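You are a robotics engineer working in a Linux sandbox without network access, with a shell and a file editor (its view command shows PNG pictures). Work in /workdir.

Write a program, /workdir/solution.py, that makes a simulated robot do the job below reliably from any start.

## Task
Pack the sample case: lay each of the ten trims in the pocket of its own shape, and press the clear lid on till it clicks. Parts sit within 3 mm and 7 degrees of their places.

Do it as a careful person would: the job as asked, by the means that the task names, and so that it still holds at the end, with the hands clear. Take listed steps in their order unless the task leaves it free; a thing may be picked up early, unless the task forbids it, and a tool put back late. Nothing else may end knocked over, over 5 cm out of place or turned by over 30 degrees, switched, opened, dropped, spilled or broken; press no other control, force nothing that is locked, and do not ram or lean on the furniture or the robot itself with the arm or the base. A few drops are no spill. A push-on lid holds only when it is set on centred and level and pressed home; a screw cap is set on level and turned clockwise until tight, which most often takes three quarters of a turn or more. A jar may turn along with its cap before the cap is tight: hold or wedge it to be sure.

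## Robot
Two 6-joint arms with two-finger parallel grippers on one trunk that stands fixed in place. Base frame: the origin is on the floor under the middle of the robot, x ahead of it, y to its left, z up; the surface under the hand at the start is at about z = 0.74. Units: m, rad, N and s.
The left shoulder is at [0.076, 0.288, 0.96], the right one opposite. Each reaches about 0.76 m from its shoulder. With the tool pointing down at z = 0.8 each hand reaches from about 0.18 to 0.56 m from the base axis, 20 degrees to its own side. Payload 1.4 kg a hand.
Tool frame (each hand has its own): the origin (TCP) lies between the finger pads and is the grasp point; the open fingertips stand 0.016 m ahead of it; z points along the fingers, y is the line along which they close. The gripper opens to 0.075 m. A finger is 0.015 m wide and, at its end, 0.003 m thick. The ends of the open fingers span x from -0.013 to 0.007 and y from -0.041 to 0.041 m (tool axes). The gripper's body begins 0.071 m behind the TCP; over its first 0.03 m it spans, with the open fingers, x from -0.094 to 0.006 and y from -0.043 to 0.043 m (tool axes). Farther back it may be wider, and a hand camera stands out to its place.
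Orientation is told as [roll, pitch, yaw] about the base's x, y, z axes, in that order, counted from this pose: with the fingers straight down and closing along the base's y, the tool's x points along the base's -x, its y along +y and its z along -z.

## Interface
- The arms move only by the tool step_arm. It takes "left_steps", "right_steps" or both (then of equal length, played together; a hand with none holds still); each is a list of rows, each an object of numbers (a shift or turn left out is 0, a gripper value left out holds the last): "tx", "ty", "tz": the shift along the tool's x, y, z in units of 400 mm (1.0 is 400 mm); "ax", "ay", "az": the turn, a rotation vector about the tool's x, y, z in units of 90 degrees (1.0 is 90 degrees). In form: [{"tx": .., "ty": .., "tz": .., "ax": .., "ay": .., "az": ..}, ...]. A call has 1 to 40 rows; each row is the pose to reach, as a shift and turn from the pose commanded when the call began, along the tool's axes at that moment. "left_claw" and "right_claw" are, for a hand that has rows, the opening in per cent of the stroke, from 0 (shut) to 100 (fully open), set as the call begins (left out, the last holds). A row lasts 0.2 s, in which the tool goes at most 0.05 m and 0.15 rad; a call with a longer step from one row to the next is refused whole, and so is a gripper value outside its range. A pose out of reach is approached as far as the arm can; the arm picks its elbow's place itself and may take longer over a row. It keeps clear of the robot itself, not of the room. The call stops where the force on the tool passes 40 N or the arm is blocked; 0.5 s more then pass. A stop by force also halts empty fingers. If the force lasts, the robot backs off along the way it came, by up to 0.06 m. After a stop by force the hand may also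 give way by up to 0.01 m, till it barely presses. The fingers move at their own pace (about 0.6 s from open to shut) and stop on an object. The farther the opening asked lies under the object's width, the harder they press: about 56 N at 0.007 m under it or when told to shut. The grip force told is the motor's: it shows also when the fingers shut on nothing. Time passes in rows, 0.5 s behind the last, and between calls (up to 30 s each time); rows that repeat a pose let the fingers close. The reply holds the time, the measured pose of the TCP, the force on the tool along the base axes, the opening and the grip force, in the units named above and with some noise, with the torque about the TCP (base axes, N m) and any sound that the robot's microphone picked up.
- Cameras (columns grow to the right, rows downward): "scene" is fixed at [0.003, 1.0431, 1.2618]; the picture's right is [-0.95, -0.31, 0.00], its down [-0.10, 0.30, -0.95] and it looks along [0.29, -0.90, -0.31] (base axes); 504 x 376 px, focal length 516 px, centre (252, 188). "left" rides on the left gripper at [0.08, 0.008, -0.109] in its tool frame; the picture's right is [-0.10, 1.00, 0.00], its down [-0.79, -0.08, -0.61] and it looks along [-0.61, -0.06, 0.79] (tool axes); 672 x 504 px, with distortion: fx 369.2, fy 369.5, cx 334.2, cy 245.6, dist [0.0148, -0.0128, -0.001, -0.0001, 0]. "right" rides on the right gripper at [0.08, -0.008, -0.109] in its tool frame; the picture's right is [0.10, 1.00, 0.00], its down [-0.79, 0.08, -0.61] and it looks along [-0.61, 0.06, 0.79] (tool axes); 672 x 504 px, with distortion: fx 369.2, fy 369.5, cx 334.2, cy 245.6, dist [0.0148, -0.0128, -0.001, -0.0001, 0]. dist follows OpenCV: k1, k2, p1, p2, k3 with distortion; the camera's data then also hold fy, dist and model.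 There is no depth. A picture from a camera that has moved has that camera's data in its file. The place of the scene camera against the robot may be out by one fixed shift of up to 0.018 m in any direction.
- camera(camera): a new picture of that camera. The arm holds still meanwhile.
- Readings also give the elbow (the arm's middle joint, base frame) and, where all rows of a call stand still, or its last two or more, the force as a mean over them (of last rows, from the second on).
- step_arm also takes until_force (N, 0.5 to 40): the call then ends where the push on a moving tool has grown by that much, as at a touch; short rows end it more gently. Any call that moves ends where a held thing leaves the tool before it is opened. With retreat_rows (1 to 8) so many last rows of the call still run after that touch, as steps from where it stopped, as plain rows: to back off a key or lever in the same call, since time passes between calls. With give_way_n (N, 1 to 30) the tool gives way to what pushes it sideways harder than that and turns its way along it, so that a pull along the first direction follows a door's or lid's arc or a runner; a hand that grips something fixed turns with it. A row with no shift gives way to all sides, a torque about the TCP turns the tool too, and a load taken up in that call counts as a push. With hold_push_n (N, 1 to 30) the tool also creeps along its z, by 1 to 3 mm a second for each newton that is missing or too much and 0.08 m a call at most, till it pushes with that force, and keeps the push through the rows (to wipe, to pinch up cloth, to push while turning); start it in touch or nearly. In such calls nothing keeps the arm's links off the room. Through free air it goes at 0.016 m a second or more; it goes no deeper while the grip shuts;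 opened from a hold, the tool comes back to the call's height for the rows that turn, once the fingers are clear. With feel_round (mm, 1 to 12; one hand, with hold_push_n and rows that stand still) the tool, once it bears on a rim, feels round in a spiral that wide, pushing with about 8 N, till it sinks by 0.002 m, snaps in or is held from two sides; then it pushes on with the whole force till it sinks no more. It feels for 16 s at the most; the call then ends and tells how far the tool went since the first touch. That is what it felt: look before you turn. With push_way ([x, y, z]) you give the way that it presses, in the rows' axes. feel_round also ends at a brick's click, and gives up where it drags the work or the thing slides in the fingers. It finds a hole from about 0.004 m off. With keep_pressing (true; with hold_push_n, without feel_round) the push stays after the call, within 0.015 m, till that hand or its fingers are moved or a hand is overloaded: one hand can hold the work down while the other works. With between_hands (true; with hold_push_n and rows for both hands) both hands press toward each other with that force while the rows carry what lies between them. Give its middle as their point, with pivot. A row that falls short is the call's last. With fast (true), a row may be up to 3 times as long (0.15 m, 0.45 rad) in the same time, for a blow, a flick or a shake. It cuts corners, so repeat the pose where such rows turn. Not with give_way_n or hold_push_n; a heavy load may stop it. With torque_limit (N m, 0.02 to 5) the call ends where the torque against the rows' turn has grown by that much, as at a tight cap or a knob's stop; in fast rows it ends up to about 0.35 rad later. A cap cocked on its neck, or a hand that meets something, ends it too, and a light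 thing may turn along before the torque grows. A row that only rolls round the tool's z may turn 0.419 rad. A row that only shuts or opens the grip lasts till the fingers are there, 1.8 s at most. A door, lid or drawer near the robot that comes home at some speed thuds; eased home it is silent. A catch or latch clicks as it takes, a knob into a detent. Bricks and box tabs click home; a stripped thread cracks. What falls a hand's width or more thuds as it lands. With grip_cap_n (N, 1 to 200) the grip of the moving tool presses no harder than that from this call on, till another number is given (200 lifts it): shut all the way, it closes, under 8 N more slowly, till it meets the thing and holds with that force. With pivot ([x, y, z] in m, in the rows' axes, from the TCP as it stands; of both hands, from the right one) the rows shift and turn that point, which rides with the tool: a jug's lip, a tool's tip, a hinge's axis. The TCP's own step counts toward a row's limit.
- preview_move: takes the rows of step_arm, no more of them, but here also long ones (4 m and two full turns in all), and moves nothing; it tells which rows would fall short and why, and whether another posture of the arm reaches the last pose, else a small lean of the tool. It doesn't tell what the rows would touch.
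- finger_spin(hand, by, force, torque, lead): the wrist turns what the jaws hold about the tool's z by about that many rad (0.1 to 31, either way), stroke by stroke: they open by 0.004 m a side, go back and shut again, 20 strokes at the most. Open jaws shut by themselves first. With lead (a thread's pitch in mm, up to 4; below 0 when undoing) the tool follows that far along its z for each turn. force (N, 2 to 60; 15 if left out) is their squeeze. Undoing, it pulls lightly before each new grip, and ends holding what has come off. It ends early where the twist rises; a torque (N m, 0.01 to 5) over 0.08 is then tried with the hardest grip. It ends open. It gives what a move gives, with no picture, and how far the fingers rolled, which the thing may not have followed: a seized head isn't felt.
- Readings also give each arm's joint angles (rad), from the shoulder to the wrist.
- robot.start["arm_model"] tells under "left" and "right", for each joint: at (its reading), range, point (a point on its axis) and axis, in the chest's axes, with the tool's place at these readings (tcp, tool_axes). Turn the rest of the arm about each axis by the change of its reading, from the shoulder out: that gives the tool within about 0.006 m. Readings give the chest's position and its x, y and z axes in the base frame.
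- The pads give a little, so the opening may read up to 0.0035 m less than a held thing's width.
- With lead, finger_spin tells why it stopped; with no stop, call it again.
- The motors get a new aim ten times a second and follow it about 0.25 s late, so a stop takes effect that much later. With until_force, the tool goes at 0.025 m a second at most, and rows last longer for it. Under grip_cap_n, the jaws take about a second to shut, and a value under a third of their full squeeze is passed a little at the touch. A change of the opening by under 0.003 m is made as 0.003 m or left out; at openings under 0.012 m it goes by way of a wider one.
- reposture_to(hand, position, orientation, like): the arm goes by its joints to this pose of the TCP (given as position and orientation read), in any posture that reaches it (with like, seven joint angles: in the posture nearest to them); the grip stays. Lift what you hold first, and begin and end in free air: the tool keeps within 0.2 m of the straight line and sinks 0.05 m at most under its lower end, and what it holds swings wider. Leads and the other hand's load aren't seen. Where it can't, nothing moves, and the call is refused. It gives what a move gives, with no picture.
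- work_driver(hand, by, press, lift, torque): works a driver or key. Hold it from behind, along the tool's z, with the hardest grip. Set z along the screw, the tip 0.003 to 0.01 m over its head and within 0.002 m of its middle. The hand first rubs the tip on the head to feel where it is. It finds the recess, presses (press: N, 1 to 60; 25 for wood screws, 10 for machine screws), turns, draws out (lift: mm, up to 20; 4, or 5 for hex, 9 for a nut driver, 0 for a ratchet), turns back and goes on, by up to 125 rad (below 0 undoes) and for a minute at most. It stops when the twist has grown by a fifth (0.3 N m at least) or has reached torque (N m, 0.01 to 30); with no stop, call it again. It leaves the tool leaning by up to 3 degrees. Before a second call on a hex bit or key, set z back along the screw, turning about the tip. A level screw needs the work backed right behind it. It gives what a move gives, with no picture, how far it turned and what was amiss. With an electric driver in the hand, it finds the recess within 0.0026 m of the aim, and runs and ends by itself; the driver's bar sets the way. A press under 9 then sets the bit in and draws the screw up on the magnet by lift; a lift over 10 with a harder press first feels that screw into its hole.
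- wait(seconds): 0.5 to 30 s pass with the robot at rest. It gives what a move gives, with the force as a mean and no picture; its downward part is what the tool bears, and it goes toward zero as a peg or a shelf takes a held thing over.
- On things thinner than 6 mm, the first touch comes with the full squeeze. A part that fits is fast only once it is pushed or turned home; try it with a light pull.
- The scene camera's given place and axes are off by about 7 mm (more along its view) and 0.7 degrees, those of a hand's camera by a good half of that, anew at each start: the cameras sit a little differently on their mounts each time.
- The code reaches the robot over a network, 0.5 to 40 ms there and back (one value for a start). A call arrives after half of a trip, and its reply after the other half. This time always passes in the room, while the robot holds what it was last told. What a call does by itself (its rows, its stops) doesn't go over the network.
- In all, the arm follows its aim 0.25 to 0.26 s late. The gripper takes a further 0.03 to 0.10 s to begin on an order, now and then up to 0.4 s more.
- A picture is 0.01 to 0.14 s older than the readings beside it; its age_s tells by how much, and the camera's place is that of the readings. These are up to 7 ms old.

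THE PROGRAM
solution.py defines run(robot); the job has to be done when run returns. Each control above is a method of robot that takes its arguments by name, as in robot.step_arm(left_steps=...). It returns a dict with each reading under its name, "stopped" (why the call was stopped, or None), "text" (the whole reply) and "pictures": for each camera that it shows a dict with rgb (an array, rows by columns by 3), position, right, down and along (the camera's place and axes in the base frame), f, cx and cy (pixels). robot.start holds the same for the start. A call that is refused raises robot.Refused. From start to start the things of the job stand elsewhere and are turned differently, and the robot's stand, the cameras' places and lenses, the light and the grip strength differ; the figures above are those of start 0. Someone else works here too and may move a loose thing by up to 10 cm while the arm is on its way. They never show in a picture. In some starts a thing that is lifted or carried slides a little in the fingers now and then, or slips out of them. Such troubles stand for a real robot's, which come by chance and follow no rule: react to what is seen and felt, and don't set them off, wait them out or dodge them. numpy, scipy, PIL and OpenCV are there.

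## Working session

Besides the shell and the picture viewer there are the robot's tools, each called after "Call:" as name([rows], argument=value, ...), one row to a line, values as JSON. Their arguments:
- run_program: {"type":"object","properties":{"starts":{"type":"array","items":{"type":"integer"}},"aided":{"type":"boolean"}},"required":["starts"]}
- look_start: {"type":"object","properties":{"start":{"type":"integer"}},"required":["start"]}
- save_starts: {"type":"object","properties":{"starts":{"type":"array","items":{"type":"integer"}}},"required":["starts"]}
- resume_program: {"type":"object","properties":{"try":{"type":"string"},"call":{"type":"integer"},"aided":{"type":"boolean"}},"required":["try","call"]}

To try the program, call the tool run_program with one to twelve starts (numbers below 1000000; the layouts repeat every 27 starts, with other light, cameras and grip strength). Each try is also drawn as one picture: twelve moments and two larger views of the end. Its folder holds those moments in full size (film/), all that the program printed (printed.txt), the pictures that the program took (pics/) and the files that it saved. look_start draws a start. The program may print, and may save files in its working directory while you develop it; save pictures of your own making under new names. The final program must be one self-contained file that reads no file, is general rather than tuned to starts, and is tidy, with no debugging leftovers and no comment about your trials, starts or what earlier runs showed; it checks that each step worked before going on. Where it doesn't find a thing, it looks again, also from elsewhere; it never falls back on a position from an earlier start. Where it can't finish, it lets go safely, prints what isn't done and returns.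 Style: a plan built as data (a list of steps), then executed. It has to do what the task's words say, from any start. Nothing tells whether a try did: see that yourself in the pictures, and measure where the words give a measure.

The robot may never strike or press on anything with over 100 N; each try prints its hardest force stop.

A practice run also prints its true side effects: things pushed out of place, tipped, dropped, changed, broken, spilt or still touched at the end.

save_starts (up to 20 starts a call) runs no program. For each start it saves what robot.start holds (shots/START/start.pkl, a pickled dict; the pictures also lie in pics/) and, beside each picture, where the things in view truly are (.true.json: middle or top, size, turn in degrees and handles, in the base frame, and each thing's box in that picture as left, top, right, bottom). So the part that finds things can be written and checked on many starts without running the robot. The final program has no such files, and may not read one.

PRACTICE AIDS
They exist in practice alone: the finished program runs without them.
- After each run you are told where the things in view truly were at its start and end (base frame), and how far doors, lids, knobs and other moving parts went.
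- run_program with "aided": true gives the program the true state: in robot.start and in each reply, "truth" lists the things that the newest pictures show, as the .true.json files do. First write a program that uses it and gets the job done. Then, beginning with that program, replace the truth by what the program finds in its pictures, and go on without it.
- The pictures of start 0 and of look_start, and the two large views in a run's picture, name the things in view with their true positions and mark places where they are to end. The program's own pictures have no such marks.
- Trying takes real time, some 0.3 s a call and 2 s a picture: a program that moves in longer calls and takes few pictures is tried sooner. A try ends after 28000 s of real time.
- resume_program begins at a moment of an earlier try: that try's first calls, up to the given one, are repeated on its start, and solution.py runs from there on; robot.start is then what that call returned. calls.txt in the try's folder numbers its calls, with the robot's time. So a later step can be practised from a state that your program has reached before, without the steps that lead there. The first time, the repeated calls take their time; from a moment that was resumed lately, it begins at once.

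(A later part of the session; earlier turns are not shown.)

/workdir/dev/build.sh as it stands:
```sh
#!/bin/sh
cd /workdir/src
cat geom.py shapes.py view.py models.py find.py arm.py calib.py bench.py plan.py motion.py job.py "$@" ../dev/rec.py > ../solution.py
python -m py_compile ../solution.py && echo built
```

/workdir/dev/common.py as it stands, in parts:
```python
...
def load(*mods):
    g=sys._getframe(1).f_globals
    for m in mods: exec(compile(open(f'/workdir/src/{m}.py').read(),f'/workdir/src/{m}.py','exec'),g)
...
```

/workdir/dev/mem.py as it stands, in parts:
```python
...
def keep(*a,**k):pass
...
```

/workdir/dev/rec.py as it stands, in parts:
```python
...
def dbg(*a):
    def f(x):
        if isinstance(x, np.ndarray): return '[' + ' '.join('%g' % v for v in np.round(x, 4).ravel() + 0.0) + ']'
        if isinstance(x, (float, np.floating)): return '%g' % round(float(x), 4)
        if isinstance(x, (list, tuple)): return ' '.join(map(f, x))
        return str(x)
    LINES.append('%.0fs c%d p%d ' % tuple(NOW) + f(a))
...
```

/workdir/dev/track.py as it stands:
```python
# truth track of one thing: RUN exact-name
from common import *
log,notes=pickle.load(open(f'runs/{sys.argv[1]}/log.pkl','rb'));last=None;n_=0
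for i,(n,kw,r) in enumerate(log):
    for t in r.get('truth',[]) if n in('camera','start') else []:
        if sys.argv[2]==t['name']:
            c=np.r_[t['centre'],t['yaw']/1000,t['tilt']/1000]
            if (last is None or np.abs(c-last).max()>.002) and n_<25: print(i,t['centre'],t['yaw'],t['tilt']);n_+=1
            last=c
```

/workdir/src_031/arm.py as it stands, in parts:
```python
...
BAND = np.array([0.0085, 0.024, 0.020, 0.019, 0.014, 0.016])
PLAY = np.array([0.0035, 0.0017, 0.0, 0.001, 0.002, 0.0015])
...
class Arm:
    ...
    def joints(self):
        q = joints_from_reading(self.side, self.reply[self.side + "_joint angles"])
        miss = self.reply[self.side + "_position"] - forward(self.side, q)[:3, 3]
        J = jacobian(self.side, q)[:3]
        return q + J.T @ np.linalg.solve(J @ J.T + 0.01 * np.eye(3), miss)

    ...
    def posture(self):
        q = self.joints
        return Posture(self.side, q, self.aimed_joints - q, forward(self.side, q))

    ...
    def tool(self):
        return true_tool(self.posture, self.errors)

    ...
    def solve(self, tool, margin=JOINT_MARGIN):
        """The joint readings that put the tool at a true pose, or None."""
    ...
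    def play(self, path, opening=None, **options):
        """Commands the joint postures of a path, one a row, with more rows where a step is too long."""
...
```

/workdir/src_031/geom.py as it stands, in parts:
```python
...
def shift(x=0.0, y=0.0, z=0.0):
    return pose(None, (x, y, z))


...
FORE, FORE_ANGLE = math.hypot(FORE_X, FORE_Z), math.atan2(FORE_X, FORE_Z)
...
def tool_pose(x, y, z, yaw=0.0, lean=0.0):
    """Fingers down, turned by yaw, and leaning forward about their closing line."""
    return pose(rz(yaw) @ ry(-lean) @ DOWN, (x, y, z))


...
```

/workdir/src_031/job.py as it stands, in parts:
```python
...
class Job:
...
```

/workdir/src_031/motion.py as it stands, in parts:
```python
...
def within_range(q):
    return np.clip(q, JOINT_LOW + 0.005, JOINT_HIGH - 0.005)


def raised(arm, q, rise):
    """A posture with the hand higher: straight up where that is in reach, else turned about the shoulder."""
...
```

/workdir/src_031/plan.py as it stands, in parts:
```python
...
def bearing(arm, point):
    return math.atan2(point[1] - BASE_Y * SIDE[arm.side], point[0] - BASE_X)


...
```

View /workdir/out/m.png

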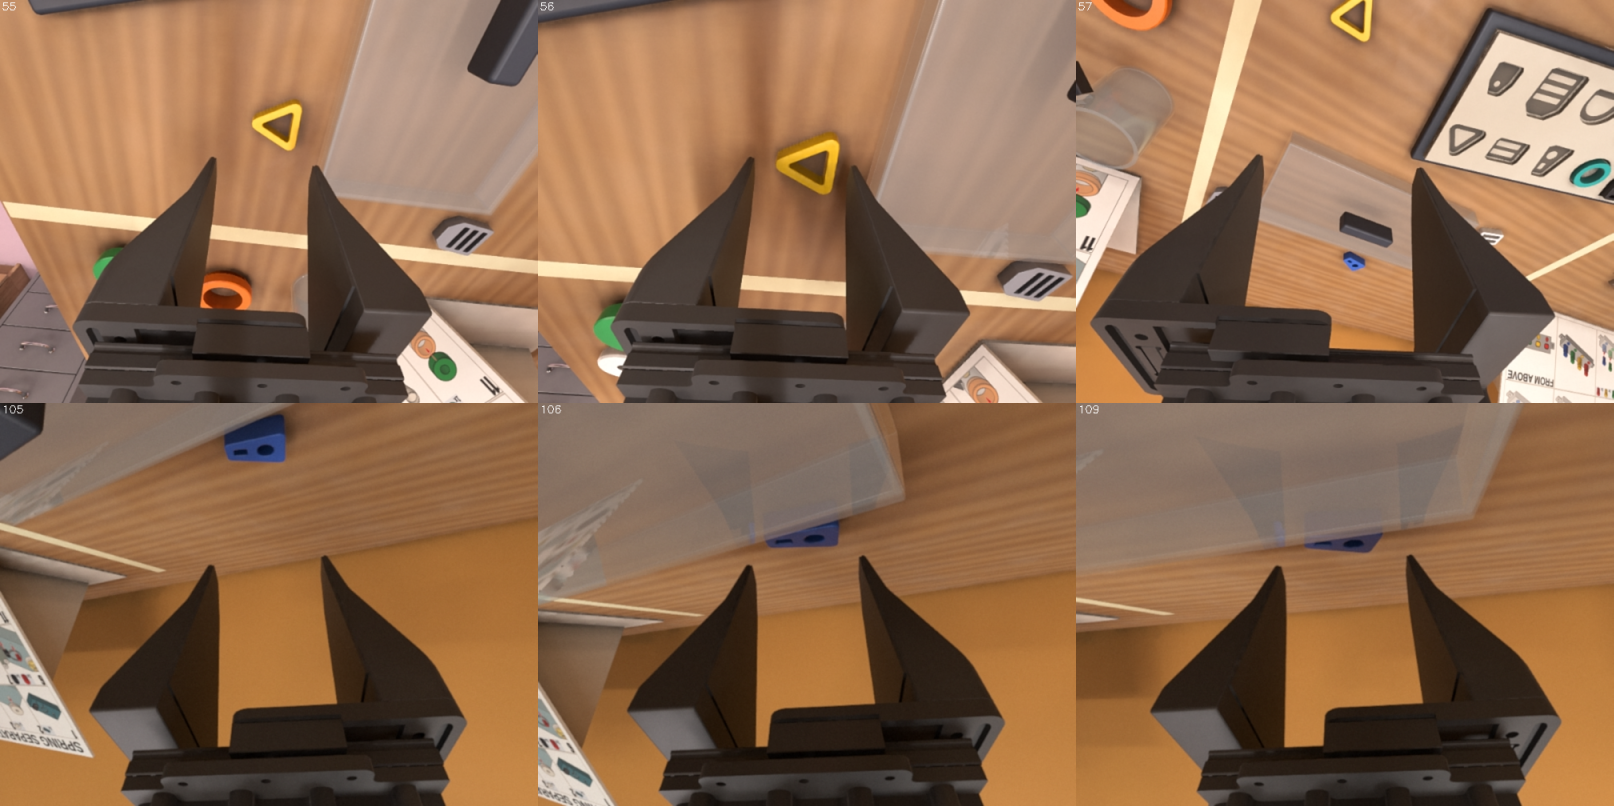

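```bash
cd /workdir; export PYTHONPATH=$PYTHONPATH:dev; python dev/track.py 031_start31 "triangle ring" | head -20; cat src/view.py | sed -n 1,179p
```

```text
0 [0.457, -0.117, 0.745] 91.0 0
237 [0.367, -0.156, 0.745] 89.0 0
254 [0.414, -0.015, 0.821] -76.0 1
257 [0.412, -0.011, 0.777] -76.0 1
260 [0.411, -0.012, 0.762] -76.0 1

# ------------------------------------------------------------------ pictures

TINT_AXES = np.array([[1 / 3, 1, 0], [1 / 3, -1, -1], [1 / 3, 0, 1]], np.float32)


@functools.lru_cache(4)
def layers(pixels, shape):
    """A picture's colours, brightness and tint. They take much memory, so only the last few are kept."""
    rgb = np.frombuffer(pixels, np.uint8).reshape(*shape, 3).astype(np.float32)
    return rgb, rgb.mean(2), np.log(cv2.GaussianBlur(rgb, (0, 0), 0.7) + 4) @ TINT_AXES


class View:
    """One picture of a hand camera. Poses named `seen` are in the camera's frame."""
    rgb, grey, tint = (property(lambda self, i=i: layers(self.pixels, self.clear.shape)[i]) for i in range(3))

    def __init__(self, picture):
        rgb = np.asarray(picture["rgb"], np.uint8)
        self.pixels = rgb.tobytes()
        self.focal = np.array([picture["f"], picture.get("fy", picture["f"])])
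        self.centre = np.array([picture["cx"], picture["cy"]])
        self.dist = np.array(picture.get("dist", np.zeros(5)), float)
        self.clear = np.ones(rgb.shape[:2], np.uint8)

    def project(self, P):
        xy = np.clip(P[..., :2] / np.maximum(P[..., 2:], 1e-3), -1.6, 1.6)
        x, y = xy[..., 0], xy[..., 1]
        k1, k2, p1, p2, k3 = self.dist
        r = x * x + y * y
        gain = 1 + r * (k1 + r * (k2 + r * k3))
        bent = np.stack([x * gain + 2 * p1 * x * y + p2 * (r + 2 * x * x),
                         y * gain + p1 * (r + 2 * y * y) + 2 * p2 * x * y], -1)
        return np.where(P[..., 2:] > 0.01, bent * self.focal + self.centre, -1000.0)

    def rays(self, uv):
        K = np.array([[self.focal[0], 0, self.centre[0]], [0, self.focal[1], self.centre[1]], [0, 0, 1]])
        xy = cv2.undistortPoints(np.asarray(uv, float).reshape(-1, 1, 2), K, self.dist)[:, 0]
        return np.c_[xy, np.ones(len(xy))]

    def onto(self, uv, seen, height=0.0):
        """Where the rays of these pixels meet the plane z = height of a frame."""
        eye = inv(seen)
        d = self.rays(uv) @ eye[:3, :3].T
        return eye[:3, 3] + d * ((height - eye[2, 3]) / np.minimum(d[:, 2], -1e-3))[:, None]

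    def fill(self, mask, P, value, grow=0):
        """Paints a polygon, given in the camera's frame, into a mask."""
        if np.all(P[:, 2] > 0.011):
            polygon = [np.round(self.project(P) * 16).astype(np.int32)]
            cv2.fillPoly(mask, polygon, value, shift=4)
            if grow:
                cv2.polylines(mask, polygon, True, value, 2 * grow, shift=4)

    def fill_hull(self, mask, P, value, grow=0):
        P = P[P[:, 2] > 0.011]
        if len(P) > 2:
            order = cv2.convexHull(self.project(P).astype(np.float32), returnPoints=False)[:, 0]
            self.fill(mask, P[order], value, grow)


def sample(image, uv, how=cv2.INTER_LINEAR):
    uv = np.asarray(uv, np.float32)
    shape = uv.shape[:-1]
    count = int(np.prod(shape))
    if count == 0:
        return np.zeros(shape + image.shape[2:], image.dtype)
    padded = np.zeros((-(-count // 1024) * 1024, 2), np.float32)
    padded[:count] = uv.reshape(-1, 2)
    out = cv2.remap(image, padded.reshape(-1, 1024, 2), None, how)
    return out.reshape((-1,) + image.shape[2:])[:count].reshape(shape + image.shape[2:])


def spaced(line, step, closed=True):
    """Evenly spaced points along a polyline, and its direction at each."""
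    line = np.asarray(line, float)
    if closed:
        line = np.r_[line, line[:1]]
    run = np.r_[0, np.cumsum(np.linalg.norm(np.diff(line, axis=0), axis=1))]
    n = max(2, int(run[-1] / step))
    at = (np.arange(n) + 0.5) * run[-1] / n

    def along(s):
        return np.stack([np.interp(s, run, column) for column in line.T], 1)

    way = along(at + step / 4) - along(at - step / 4)
    return along(at), way / np.linalg.norm(way, axis=1, keepdims=True)


def level_edges(outline, z, step, flip=False):
    """Edge samples (point, direction) of an outline in mm at height z. Seen from
    above, the side to the right of the direction is the outside unless flipped."""
    points, way = spaced(outline[::-1] if flip else outline, step)
    return np.c_[points / 1000, np.full(len(points), z), way, np.zeros(len(points))]


def edge_frames(view, seen, edges):
    """Pixel and unit normal (to the right of the direction) of each sample, and
    how far it moves along that normal for a shift and turn of the model."""
    P = apply(seen, edges[:, :3])
    uv = view.project(P)
    way = view.project(P + 1e-4 * edges[:, 3:6] @ seen[:3, :3].T) - uv
    way /= np.linalg.norm(way, axis=1, keepdims=True) + 1e-12
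    normal = np.c_[-way[:, 1], way[:, 0]]
    scaled = normal * view.focal / P[:, 2:]
    pull = np.c_[scaled, -(scaled * P[:, :2]).sum(1) / P[:, 2]] @ seen[:3, :3]
    return uv, normal, np.c_[pull, np.cross(edges[:, :3], pull)]


def find_edges(view, uv, normal, reach, signed):
    """Offsets along the normal to the three strongest edges, their strengths, and whether they
    could be looked for. A signed edge must grow brighter along the normal."""
    steps = np.arange(-reach - 1, reach + 1.01, 0.5)
    line = uv[:, None] + steps[:, None] * normal[:, None]
    aside = np.c_[normal[:, 1], -normal[:, 0]][:, None] * 0.7
    profile = sum(sample(view.grey if signed else view.rgb, line + k * aside, cv2.INTER_CUBIC) for k in (-1, 0, 1)) / 3
    clear = sample(view.clear, line, cv2.INTER_NEAREST) > 0
    slope = profile[:, 2:] - profile[:, :-2]
    if not signed:
        slope = np.sqrt((slope ** 2).mean(2))
    left, mid, right = slope[:, :-2], slope[:, 1:-1], slope[:, 2:]
    strength = np.where((mid >= left) & (mid > right) & clear[:, :-4] & clear[:, 4:], mid, 0)
    offset = steps[2:-2] + 0.25 * np.clip((left - right) / np.minimum(left - 2 * mid + right, -1e-6), -1, 1)
    best = np.argsort(-strength, 1)[:, :3]
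    visible = clear[:, np.abs(steps) < 2.1].all(1)
    return np.take_along_axis(offset, best, 1), np.take_along_axis(strength, best, 1) * visible[:, None], visible


@dataclass
class Fit:
    place: np.ndarray
    share: float = 0.0      # of the visible samples, those that lie on an edge
    count: int = 0          # samples that lie on an edge
    cover: float = 0.0      # of all samples, those that are visible
    closeness: float = 0.0  # like the share, but less for each sample that is a little off
    score: float = 0.0      # for parts: edges and colour in one number, up to 1


EDGE_NOISE, EDGE_SWELL = 1.8, 0.3       # pixels: of one sample, and by which blur moves all edges outward
TRIALS = np.r_[np.zeros((1, 7)), np.random.default_rng(0).normal(size=(39, 7))]


def fit_edges(views, place, edges_at, reaches, sigma, prior=None, signed=False, faint=3.0, turn=0.0):
    """Moves a model onto the edges of one or more pictures, trying many first steps while the reach is long.
    `sigma` holds it to the prior pose, along and about the model's own axes turned by `turn`."""
    prior = place if prior is None else prior
    axes = np.eye(7)
    axes[:6, :6] = np.kron(np.eye(2), rz(turn))
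    hold = axes @ np.diag(1 / np.square((*sigma, EDGE_SWELL))) @ axes.T
    fit = Fit(place)
    for reach in reaches:
        sights = []
        for view in views:
            seen = inv(view.camera) @ place
            uv, normal, slopes = edge_frames(view, seen, edges_at(seen))
            sights.append((np.c_[slopes, np.ones(len(uv))], *find_edges(view, uv, normal, reach, signed)))
        J, offset, strength, visible = map(np.concatenate, zip(*sights))
        found = strength[:, 0] > faint
        if found.sum() < 8:
            return Fit(place, cover=visible.mean())
        J, offset, strength = J[found], offset[found], strength[found]
        trust = (strength > faint) * np.minimum(1, strength / (3 * faint))
        away, rows = np.r_[untwist(inv(prior) @ place), 0], np.arange(len(J))
        products = (J[:, :, None] * J[:, None]).reshape(-1, 49)
        spread = np.linalg.cholesky(np.linalg.inv(hold + J.T @ J / len(J) / (0.25 * reach) ** 2))
        steps = TRIALS[:None if reach > 2 else 1] @ spread.T
        fine = max(0.5, 0.1 * reach)
        for scale in np.geomspace(max(0.25 * reach, 0.8), fine, 5):
            merit = trust * np.exp(-0.5 * ((offset - (steps @ J.T)[..., None]) / scale) ** 2)
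            weight, target = merit.max(2) / EDGE_NOISE ** 2, offset[rows, merit.argmax(2)]
            information = (weight @ products).reshape(-1, 7, 7) + hold
            steps = np.linalg.solve(information, ((weight * target) @ J - hold @ away)[..., None])[..., 0]
        worth = weight.sum(1) * fine ** 2 - 0.5 * np.sum((steps + away) @ hold * (steps + away), 1)
        step = steps[worth.argmax()]
        place = place @ twist(step)
        miss = np.where(trust > 0, np.abs(offset - (J @ step)[:, None]), np.inf).min(1)
        count = int(np.sum(miss < 0.6))
        fit = Fit(place, count / visible.sum(), count, visible.mean(), np.sum(1 / (1 + (miss / 0.4) ** 2)) / visible.sum())
    return fit
```

```bash
cd /workdir; cat src/find.py; sed -n 294,300p src/job.py; cat dev/rec.py; cat dev/end.py
```

```text
# ------------------------------------------------------------------- finding


def rectified(view, points, image):
    """The picture's values at some points, and which of them it shows."""
    P = apply(inv(view.camera), points)
    uv = view.project(P)
    shown = (sample(view.clear, uv, cv2.INTER_NEAREST) > 0) & (np.hypot(P[..., 0], P[..., 1]) < 1.3 * P[..., 2])
    return sample(image, uv), shown


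def local_contrast(image, shown, fine, coarse):
    shown = shown.astype(np.float32)

    def mean(size):
        return cv2.GaussianBlur(image * shown, (0, 0), size) / (cv2.GaussianBlur(shown, (0, 0), size) + 1e-3)

    return (mean(fine) - mean(coarse)) * shown


def fit_fingers(views, mount, width):
    """The camera's true place on the hand, from the fingers' outline in a set of pictures."""
    view = copy.copy(views[0])
    view.pixels = np.round(sum(other.rgb for other in views) / len(views)).astype(np.uint8).tobytes()
    view.clear, view.camera = np.ones_like(view.clear), mount
    edges = finger_edges(width)
    fit = fit_edges([view], np.eye(4), lambda _: edges, (24, 12, 6, 3, 2, 1.5), (0.005,) * 3 + (0.008,) * 3,
                    signed=True, faint=2.0)
    return inv(fit.place) @ mount, fit


def masked(view, things):
    """A copy of a view that is blind where these parts, each with its place, stand."""
    view = copy.copy(view)
    view.clear = view.clear.copy()
    for part, place in things:
        view.fill_hull(view.clear, apply(inv(view.camera) @ place, block_corners(part.blocks[-1])), 0, 2)
    return view


def reaches(view, place, span):
    """How far to look for edges, in pixels and round by round, for a thing that may be off by a span."""
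    first = float(np.clip(span * view.focal[0] / max((inv(view.camera) @ place)[2, 3], 0.05), 4, 16))
    return first, 0.5 * first, 2, 1.5


def fit_case(view, place, packed, sigma=(0.03,) * 3 + (0.08,) * 3):
    """Fits the case from a rough place, leaving out what the packed trims hide."""
    fit = Fit(place)
    for rounds in np.split(np.array(reaches(view, place, 0.007)), 2):
        shown = masked(view, [(part, fit.place @ seat) for part, seat in packed.items()])
        fit = fit_edges([shown], fit.place, CASE.edges, rounds, sigma, place, signed=True, faint=4.0)
    return fit


def search_case(view, centre, half, packed, cell=0.003):
    """Best fit of the case among the places where its pattern of pockets matches the picture."""
    image = np.log(cv2.GaussianBlur(view.grey, (0, 0), 1) + 10)
    tile = grid((0, 0, 0), (0.145, 0.145), cell)
    matches = []
    for rise in (-0.02, 0.0, 0.02):
        points = grid((*centre, TABLE + INSERT_TOP + rise), np.add(half, 0.145), cell)
        contrast = np.clip(local_contrast(*rectified(view, points, image), 0.7, 3), -0.25, 0.25)
        for yaw in np.radians(np.arange(0, 360, 6)):
            local = tile @ rz(yaw)
            within = (np.abs(local[..., 0]) < 0.13) & (np.abs(local[..., 1]) < 0.067)
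            pattern = local_contrast(CASE.brightness(local).astype(np.float32), within, 0.8, 3)
            _, score, _, (u, v) = cv2.minMaxLoc(cv2.matchTemplate(contrast, pattern, cv2.TM_CCORR))
            matches.append((score, flat(*points[v + len(tile) // 2, u + len(tile) // 2], yaw)))
    matches.sort(key=lambda match: -match[0])
    places = [place for _, place in matches[:3]]
    places.append(places[0] @ pose(rz(math.pi)))
    return max((fit_case(view, place, packed) for place in places), key=lambda fit: fit.count)


def median_tint(views, points, white=False):
    samples = []
    for view in views:
        tint, shown = rectified(view, points, view.tint)
        samples.append(tint[shown] - (view.white if white else 0))
    return np.median(np.vstack(samples), 0)


def likeness(tint, part):
    """From 0 to 1: how well colours agree with a part's, lit or shaded."""
    colour = np.array(part.shape.tint, np.float32)
    away = tint - colour
    hue = colour[1:] - (-0.04, 0.08)
    strength = float(np.linalg.norm(hue))
    hue /= strength
    along, across = away[..., 1:] @ hue, away[..., 1:] @ (-hue[1], hue[0])
    light = np.maximum(away[..., 0] - 0.25, 0) + np.maximum(-away[..., 0] - 0.35 - 0.6 * strength, 0)
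    return np.exp(-0.5 * ((along / (0.08 + 0.3 * strength)) ** 2 + (across / (0.07 + 0.12 * strength)) ** 2
                          + (light / 0.2) ** 2)).astype(np.float32)


def colour_spots(view, part, count):
    """Points level with the part's top where a patch of its colour and size shows."""
    points = grid((0.48, 0, TABLE + part.height), (0.39, 0.57), 0.003)
    tint, shown = rectified(view, points, view.tint)
    size = np.abs(part.shape.outline).max(0).mean() / 3
    score = local_contrast(likeness(tint - view.white, part), shown, 0.6 * size, 1.5 * size)
    peaks = np.argwhere((score == cv2.dilate(score, np.ones((9, 9)))) & (score > 0.04))
    return [points[tuple(peak)].copy() for peak in sorted(peaks, key=lambda peak: -score[tuple(peak)])[:count]]


def match_outline(view, part, centre, count):
    """The likeliest places of a part whose top is near a point, by its silhouette."""
    half = round(np.linalg.norm(part.shape.outline, axis=1).max()) + 12
    points = grid(centre, (half + 16) / 1000, 0.001)
    tint, shown = rectified(view, points, view.tint)
    image = (likeness(tint - view.white, part) - 0.35) * shown
    _, foot, top = part.blocks[-1]
    sight = view.camera[:3, 3] - centre
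    wall = np.clip(np.round(1000 * (top - foot) * sight[:2] / (sight[2] + top - foot)), -40, 40).astype(int)
    sweep = cv2.line(np.zeros((81, 81), np.uint8), (40, 40), (40 - wall).tolist(), 1)
    tile, matches = grid((0, 0, 0), half / 1000, 0.001), []
    for yaw in np.radians(np.arange(0, 360 / len(part.shape.turns), 7.5)):
        face = (part.stencil.depth(tile @ rz(yaw)) > 0).astype(np.uint8)
        body = cv2.dilate(face, sweep)
        pattern = np.where(body, 0.5 + 0.5 * face, -1.0 * cv2.dilate(body, np.ones((7, 7))))
        _, score, _, (u, v) = cv2.minMaxLoc(cv2.matchTemplate(image.astype(np.float32), pattern.astype(np.float32),
                                                              cv2.TM_CCORR))
        matches.append((score, flat(*points[v + half, u + half] - (0, 0, top), yaw)))
    peaks = [match for i, match in enumerate(matches)
             if match[0] >= max(matches[i - 1][0], matches[(i + 1) % len(matches)][0])]
    return [place for _, place in sorted(peaks, key=lambda match: -match[0])[:count]]


def fit_part(views, part, place, sigma, span=0.004, feet=True, turn=0.0):
    """Fits a part from a rough place to one or more pictures."""
    edges_at = functools.partial(part.edges, feet=feet)
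    fit = fit_edges(views, place, edges_at, reaches(views[0], place, span), sigma, turn=turn)
    tint, shown = rectified(views[0], apply(fit.place, part.face), views[0].tint)
    colour = np.mean(likeness(tint[shown] - views[0].white, part)) if shown.any() else 0.0
    fit.score = fit.share * min(1.0, colour / 0.6)
    return fit


def fit_turned(views, part, place, sigma, **options):
    """Like fit_part, but it also tries the turns in which the part looks nearly the same."""
    fit = fit_part(views, part, place, sigma, **options)
    others = [fit_part(views, part, fit.place @ flat(*part.centre, math.radians(turn)) @ shift(*-part.centre), sigma, **options)
              for turn in part.shape.alike if fit.share > 0.5]
    return max([fit] + others, key=lambda other: other.closeness + 0.02 * (other is fit))


def in_view(view, part, place):
    """The share of a part's top that a picture would show."""
    return rectified(view, apply(place, part.face), view.clear)[1].mean()


def search_part(view, part, top, sigma):
    """The best fit of a part whose top is near a point."""
    fit = max((fit_part([view], part, place, sigma) for place in match_outline(view, part, top, 3)),
              key=lambda fit: fit.score)
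    return fit_turned([view], part, fit.place, sigma) if part.shape.alike else fit
        fit = fit_part([view], part, place, HELD, turn=yaw_of(inv(held)))
        dbg('  held', round(fit.share, 2), round(fit.score, 2), round(fit.cover, 2), np.round(untwist(inv(place) @ fit.place) * 1e3, 1))
        slid = fit.share < 0.7 or apart(nearest_turn(part, fit.place, place), place, part.radius / 2) > 0.0025
        if slid:
            fits = [fit_part([view], part, fit.place, ASKEW, span=0.006),
                    search_part(view, part, apply(place, (0, 0, part.height)), ASKEW)]
            other = max(fits, key=lambda other: other.share + 0.05 * (other is fits[0]))


# ---- development only
import pickle, traceback
class Recorder:
    def __init__(s, robot):
        s._r = robot; s.Refused = robot.Refused; s.start = robot.start
        if 'left' not in s.start['pictures'] or 'right' not in s.start['pictures']:
            s.start = dict(robot.wait(seconds=2.0)); pics = [robot.camera(camera=h) for h in ('left', 'right')]
            s.start['pictures'] = {h: p['pictures'][h] for h, p in zip(('left', 'right'), pics)}; s.start['truth'] = sum((p.get('truth', []) for p in pics), [])
        s.log = [('start', {}, s.start)]
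    def __getattr__(s, name):
        def call(**kw):
            r = getattr(s._r, name)(**kw)
            keep = dict(r)
            if name == 'camera':
                keep['pictures'] = {k: {a: b for a, b in p.items() if a != 'rgb'} for k, p in r['pictures'].items()}
            if 'time' in r: NOW[0] = r['time']
            s.log.append((name, kw, keep)); NOW[1] += 1; NOW[2] += name == 'camera'
            return r
        return call
NOW = [0, 0, 0]
NOTES = []
LINES = []
def dbg(*a):
    def f(x):
        if isinstance(x, np.ndarray): return '[' + ' '.join('%g' % v for v in np.round(x, 4).ravel() + 0.0) + ']'
        if isinstance(x, (float, np.floating)): return '%g' % round(float(x), 4)
        if isinstance(x, (list, tuple)): return ' '.join(map(f, x))
        return str(x)
    LINES.append('%.0fs c%d p%d ' % tuple(NOW) + f(a))
def keep(kind, **k): NOTES.append((kind, NOW[1], NOW[2], copy.deepcopy(k)))
_run = run
def run(robot):
    rec = Recorder(robot)
    try: _run(rec)
    except Exception: traceback.print_exc()
    finally:
        if type(robot).__name__ != 'Replay':
            pickle.dump((rec.log, NOTES), open('log.pkl', 'wb')); open('dbg.txt', 'w').write('\n'.join(LINES) + '\n')
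# true end state of aided runs + counts of moves and setbacks
from common import *
import collections,re
load('geom','shapes','view','models')
for run in sys.argv[1:]:
    run=run.replace('runs/','');log,notes=pickle.load(open(f'runs/{run}/log.pkl','rb'));T=truth(log);L=open(f'runs/{run}/dbg.txt').read().split('\n');out=[]
    if T:
        C=tpose(T['sample case'],.761);best=None
        for turn in(0,math.pi):
            res=[]
            for p in TRIMS:
                t=T[p.name];off=min((untwist(inv(C@pose(rz(turn))@s@shift(*(p.shape.outline.max(0)+p.shape.outline.min(0))/2000))@tpose(t)) for s in p.seats),key=lambda o:abs(o[5]))
                res.append((p.name,np.hypot(*off[:2])*1e3,off[2]*1e3,0 if len(p.seats)>2 else math.degrees(off[5]),t['tilt']))
            if best is None or sum(r[1] for r in res)<sum(r[1] for r in best): best=res
        out=['%s %.1f z%.1f yaw%.0f tilt%d'%r for r in best if r[1]>2.6 or abs(r[2])>1.5 or abs(r[3])>5 or r[4]>4]
    print(run,L[-2].split()[0],'moves',sum('MOVE' in l for l in L),'drags',sum(' drag ' in l for l in L),'seat tries',sum('over seat' in l for l in L),'setbacks',sum('SETBACK' in l for l in L),out)
```

```bash
cd /workdir; export PYTHONPATH=$PYTHONPATH:dev; cat > dev/moves.py <<'E'
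# outcome of each kind of move
import sys,re,collections,glob
C=collections.defaultdict(list)
for run in sys.argv[1:]:
    L=open(run+'/dbg.txt').read().split('\n');idx=[i for i,l in enumerate(L) if 'MOVE' in l]+[len(L)]
    for a,b in zip(idx,idx[1:]):
        m=re.search(r'MOVE (.*) (left|right) (-?\d+) (drag|(-?\d+) (firm|loose) (relay|direct))',L[a]);kind=('lid ' if m[1]=='lid' else '')+('drag' if m[4]=='drag' else m[6]+' '+m[7])
        sb=[l.split('SETBACK ')[1].replace(m[1],'X') for l in L[a:b] if 'SETBACK' in l];g=[l.split('gripped ')[1].split()[:2] for l in L[a:b] if '  gripped' in l];d=[l.split('dragged ')[1] for l in L[a:b] if 'dragged' in l]
        C[kind].append((run[5:],m[1],m[3],m[5],g,d,sb))
for k,v in sorted(C.items()):
    print(k,len(v),collections.Counter(x[6][0] if x[6] else 'ok' for x in v).most_common())
    if k in('drag','loose relay'):
        for x in v:print('    ',*x)
E
python dev/moves.py runs/030_start36 runs/031_start* | cut -c1-260
```

```text
drag 14 [('ok', 13), ('the X did not follow the fingertips', 1)]
     031_start11 strap slider 46 None [] ['[-0.0037 0.0052 -0.0001] [-0.0069 0.0188 0]'] []
     031_start11 bell cord end 56 None [] ['[-0.0024 -0.0009 0.0004] [-0.0111 0.01 0]'] ['the X did not follow the fingertips']
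     031_start11 bell cord end 51 None [] ['[-0.0142 0.0023 0.0007] [-0.0144 0.0045 0]'] []
     031_start11 bell cord end 51 None [] ['[-0.0159 0.002 0.0005] [-0.0144 0.0045 0]'] []
     031_start11 bell cord end 51 None [] ['[-0.0144 0.0021 0.0006] [-0.0144 0.0045 0]'] []
     031_start24 strap hook 51 None [] ['[-0.0203 -0.0026 -0.0005] [-0.0225 0.0004 0]'] []
     031_start24 strap hook 51 None [] ['[-0.0232 0.0033 0.0004] [-0.0248 -0.0009 0]'] []
     031_start31 wedge cord lock 46 None [] ['[-0.0032 0.0094 0.0004] [-0.0054 0.0205 0]'] []
     031_start31 wedge cord lock 40 None [] ['[-0.0043 0.0092 0.0003] [-0.0056 0.0204 0]'] []
     031_start31 wedge cord lock 40 None [] ['[-0.0041 0.0147 0.0005] [-0.0058 0.0204 0]'] []
     031_start42 strap hook 56 None [] ['[-0.0178 -0.0057 -0.0001] [-0.0209 -0.0081 0]'] []
     031_start43 ladder lock 51 None [] ['[-0.0182 0.0004 0.0005] [-0.0247 0.0004 0]'] []
     031_start49 round ring 46 None [] ['[-0.0132 -0.0071 0.0011] [-0.0139 -0.0126 0]'] []
     031_start49 round ring 40 None [] ['[-0.0167 -0.0041 0.0008] [-0.0179 -0.0055 0]'] []
firm direct 103 [('ok', 98), ('the X is not where it was', 2), ('stopped in row 10 (left hand): the held thing left the tool; the commanded pose is now the measured one', 1), ('stopped in row 14 (right hand): the held thing left the tool; the commanded pose is
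firm relay 22 [('ok', 19), ('the hand does not get down to the X', 1), ('the X is not where it was', 1), ('stopped in row 5 (left hand): the held thing left the tool; the commanded pose is now the measured one', 1)]
lid firm direct 9 [('ok', 9)]
lid firm relay 5 [('ok', 5)]
lid loose relay 2 [('ok', 1), ('stopped in row 4 (left hand): the held thing left the tool; the commanded pose is now the measured one', 1)]
loose relay 20 [('ok', 6), ('the hand does not get down to the X', 4), ('the X is not where it was', 3), ('the X was not gripped', 2), ('stopped in row 4 (right hand): the held thing left the tool; the commanded pose is now the measured one', 1), ('stopped in 
     031_start1 oval cord lock -12 150 [['0.0183', '0.0293']] [] []
     031_start11 ladder lock 51 120 [['0.0383', '0.046']] [] ['stopped in row 4 (right hand): the held thing left the tool; the commanded pose is now the measured one']
     031_start11 strap slider 51 135 [['0.0365', '0.0378']] [] ['stopped in row 14 (left hand): the held thing left the tool; the commanded pose is now the measured one']
     031_start24 strap slider 41 150 [['0.0371', '0.0383']] [] []
     031_start24 strap hook 51 135 [['0', '0.0444']] [] ['the X was not gripped']
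     031_start31 wedge cord lock 41 105 [] [] ['the X is not where it was']
     031_start31 wedge cord lock 41 105 [] [] ['the X is not where it was']
     031_start31 wedge cord lock 41 105 [] [] ['the X is not where it was']
     031_start39 wedge cord lock -24 150 [['0.0241', '0.0313']] [] ['stopped in row 12 (left hand): the held thing left the tool; the commanded pose is now the measured one']
     031_start39 ladder lock 51 135 [['0.0432', '0.0446']] [] []
     031_start42 strap hook 51 135 [] [] ['the hand does not get down to the X']
     031_start42 strap hook 51 120 [] [] ['the lid is not where it was']
     031_start42 strap hook 51 120 [['0.0476', '0.0489']] [] []
     031_start43 strap slider 41 135 [] [] ['the hand does not get down to the X']
     031_start43 strap slider 41 120 [['0.0221', '0.0344']] [] ['the X was not gripped']
     031_start43 ladder lock 51 45 [] [] ['the hand does not get down to the X']
     031_start43 ladder lock 51 45 [] [] ['the hand does not get over the X']
     031_start43 ladder lock 51 60 [] [] ['the hand does not get down to the X']
     031_start43 ladder lock 51 30 [['0.0419', '0.0428']] [] []
     031_start49 wedge cord lock 41 45 [['0.0361', '0.036']] [] []
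```

```bash
cd /workdir; export PYTHONPATH=$PYTHONPATH:dev; cat > dev/saw.py <<'E'
from common import *
X=[];Y=[];R=[]
for run in glob.glob('runs/031_start*'):
    log,notes=pickle.load(open(run+'/log.pkl','rb'));N=[n[3] for n in notes if n[0]=='landing']
    for a,b in zip(N,N[1:]):
        if a['side']==b['side'] and np.abs(a['goal']-b['goal']).max()<1e-6:
            X.append((b['q']+b['lag']-a['q']-a['lag'])*1e3);Y.append((b['q']-a['q'])*1e3);R.append((a['miss'][2],b['miss'][2]))
X,Y,R=map(np.array,(X,Y,R));print(len(X))
for j in range(6):
    s=X[:,j]@Y[:,j]/(X[:,j]@X[:,j]);print(j,'sd cmd',X[:,j].std().round(1),'slope',s.round(2),'res',(Y[:,j]-s*X[:,j]).std().round(1))
print(np.corrcoef(R.T)[0,1],R.std(0)*1e3)
E
python dev/saw.py; cat src/exp_base.py | head -30; ls dev/x_*; cat dev/mkresume.py
```

```text
84
0 sd cmd 1.1 slope 2.08 res 1.4
1 sd cmd 3.6 slope 2.09 res 4.9
2 sd cmd 5.3 slope 1.64 res 7.5
3 sd cmd 4.2 slope 2.18 res 6.6
4 sd cmd 1.9 slope 1.98 res 3.1
5 sd cmd 1.6 slope 1.91 res 2.3
-0.32698060734691503 [4.341 3.154]

import pickle
class Rec:
    def __init__(s, robot):
        s.r = robot; s.log = [('start', {}, robot.start, {})]
        s.last = robot.start
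        s.cmd = {h: read_pose(robot.start, h) for h in SIDE}
    def call(s, name, note=None, **kw):
        try:
            r = getattr(s.r, name)(**kw)
        except s.r.Refused as e:
            print('REFUSED', name, e); return None
        if 'left_position' in r: s.last = r
        s.log.append((name, kw, r, dict(note=note, cmd={h: s.cmd[h].copy() for h in SIDE})))
        return r
    def save(s):
        pickle.dump(s.log, open('log.pkl', 'wb'))
    def rows(s, h, Ts):
        out = []
        for T in Ts:
            v = untwist(inv(s.cmd[h]) @ T)
            out.append(dict(zip(('tx','ty','tz','ax','ay','az'), [float(x) for x in np.r_[v[:3]/.4, v[3:]/(math.pi/2)]])))
        return out
    def go(s, h, T, hold=1, step=.03, astep=.12, note=None, **kw):
        A = s.cmd[h]; v = untwist(inv(A) @ T)
        n = max(1, int(math.ceil(max(np.linalg.norm(v[:3])/step, np.linalg.norm(v[3:])/astep))))
        Ts = [blend(A, T, (i+1)/n) for i in range(n)] + [T]*hold
        rows = s.rows(h, Ts); s.cmd[h] = T
        r = s.call('step_arm', note=note, **{h+'_steps': rows}, **kw)
        if r is None: s.cmd[h] = A
dev/x_drag.py
dev/x_lid.py
dev/x_state.py
dev/x_wall.py
# mkresume.py RUN CALL : writes dev/x_state.py (survey replaced by the state of that try); build with ../dev/x_state.py
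from common import *
import base64,zlib
load('geom','shapes','view','models')
run,call=sys.argv[1],int(sys.argv[2])
log,notes=pickle.load(open(f'runs/{run}/log.pkl','rb'))
ks=[n[3] for n in notes if n[0]=='bench'];k=dict(ks[0]);T=truth(log,call+1)
C=tpose(T['sample case'],.761)
if apart(C,k['case'],1)>1.5: C=C@pose(rz(math.pi))
k['case']=C;k['loose']={};k['packed']=[]
for p in TRIMS+[LID]:
    P=tpose(T['sample case lid' if p is LID else p.name])
    if p is not LID and abs(P[2,3]-.756)<.001: k['packed'].append(p.name)
    else: k['loose'][p.name]=P
k={a:(b.tolist() if isinstance(b,np.ndarray) else b) for a,b in k.items()}
k['loose']={a:b.tolist() for a,b in k['loose'].items()};k['arms']={s:[x.tolist() for x in v] for s,v in k['arms'].items()}
blob=base64.b64encode(zlib.compress(json.dumps(k).encode())).decode()
open('dev/x_state.py','w').write(f'''

def _survey(self):
    import json, base64, zlib
    k = json.loads(zlib.decompress(base64.b64decode("{blob}")))
    b = self.bench; b.relief = np.array(k['relief'], np.float32); b.case = np.array(k['case'])
    for p in TRIMS + [LID]:
        if p.name in k['packed']: b.packed[p] = p.seats[0]
        else: b.loose[p] = np.array(k['loose'][p.name])
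    for s, a in self.arms.items(): a.errors, a.eye, a.white = map(np.array, k['arms'][s])
    b.corners = b.blocks() + [np.array([(.3,-.3,.74),(.3,.3,.74),(.7,.25,.74),(.7,-.25,.74)])]
    keep('bench', relief=b.relief, case=b.case, loose={{p.name: T for p, T in b.loose.items()}}, arms={{s: (a.errors, a.eye, a.white) for s, a in self.arms.items()}})
Job.survey = _survey
''')
print(len(k['packed']),list(k['loose']))
```

```bash
cd /workdir; cat > dev/x_land.py <<'E'


class L2(Landing):
    def go(self, goal, scheme):
        descent = [self.joints(goal, rise) + PLAY * self.way for rise in np.linspace(self.clear, 0, 1 + round(self.clear / self.ROW))]
        middle, end = descent[0], descent[-1]
        top = middle - self.way * np.maximum(np.abs(middle - raised(self.arm, middle, 0.016)), self.RUN_UP)
        back = self.lag * (np.abs(end - middle) > 0.01)
        rows = [middle - back] * 2 + [top - self.lag] * 2
        rows += [q + self.lag for q in (*np.linspace(top, middle, 6), *descent[1:], end, end, end)]
        self.arm.play([within_range(q + self.offset) for q in rows])
        self.samples += 1
        if scheme == 'A':
            lag = self.way * np.clip(self.way * self.arm.posture.lag, -0.3 * BAND, 1.7 * BAND)
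            self.lag = self.lag + (lag - self.lag) / min(self.samples, 2)
        elif scheme == 'B': self.offset = self.offset + end - self.arm.joints
        elif scheme == 'C': self.offset = self.offset + (end - self.arm.joints) / min(self.samples, 3)
        miss = self.arm.tool[:3, 3] - goal[:3, 3]
        keep('landing', scheme=scheme, n=self.samples, side=self.arm.side, goal=goal, end=end, top=top, way=self.way, lag=self.arm.posture.lag, q=self.arm.joints, miss=miss)


def run(robot):
    job = Job(robot)
    rng = np.random.default_rng(int(abs(robot.start['left_position'][0] * 1e4 + robot.start['right_position'][1] * 1e5)))
    for k in range(6):
        arm = job.arms['left' if k < 3 else 'right']
        while True:
            far = k % 3 != 0
            x, y = (rng.uniform(0.55, 0.72), rng.uniform(-0.1, 0.1)) if far else (rng.uniform(0.35, 0.5), rng.uniform(-0.1, 0.15))
            lean = rng.uniform(0.7, 0.9) if far else rng.uniform(0, 0.3)
            goal = tool_pose(x, y, 0.81, bearing(arm, (x, y)) + rng.uniform(-0.4, 0.4), lean)
            q = arm.solve(goal)
            if q is not None and all(arm.solve(shift(z=r) @ goal) is not None for r in (0.03, 0.06)) and (not far or q[2] + FORE_ANGLE < 0.85): break
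        for scheme in 'ABCD':
            arm.lags = np.array([-BAND, BAND])
            landing = L2(arm, goal, 0.015); landing.offset = np.zeros(6)
            job.go(arm, raised(arm, q, 0.07))
            for rise in (0.018, 0, 0, 0, 0):
                landing.go(shift(z=rise) @ goal, scheme)
E
dev/build.sh ../dev/x_land.py
```

```text
built
```

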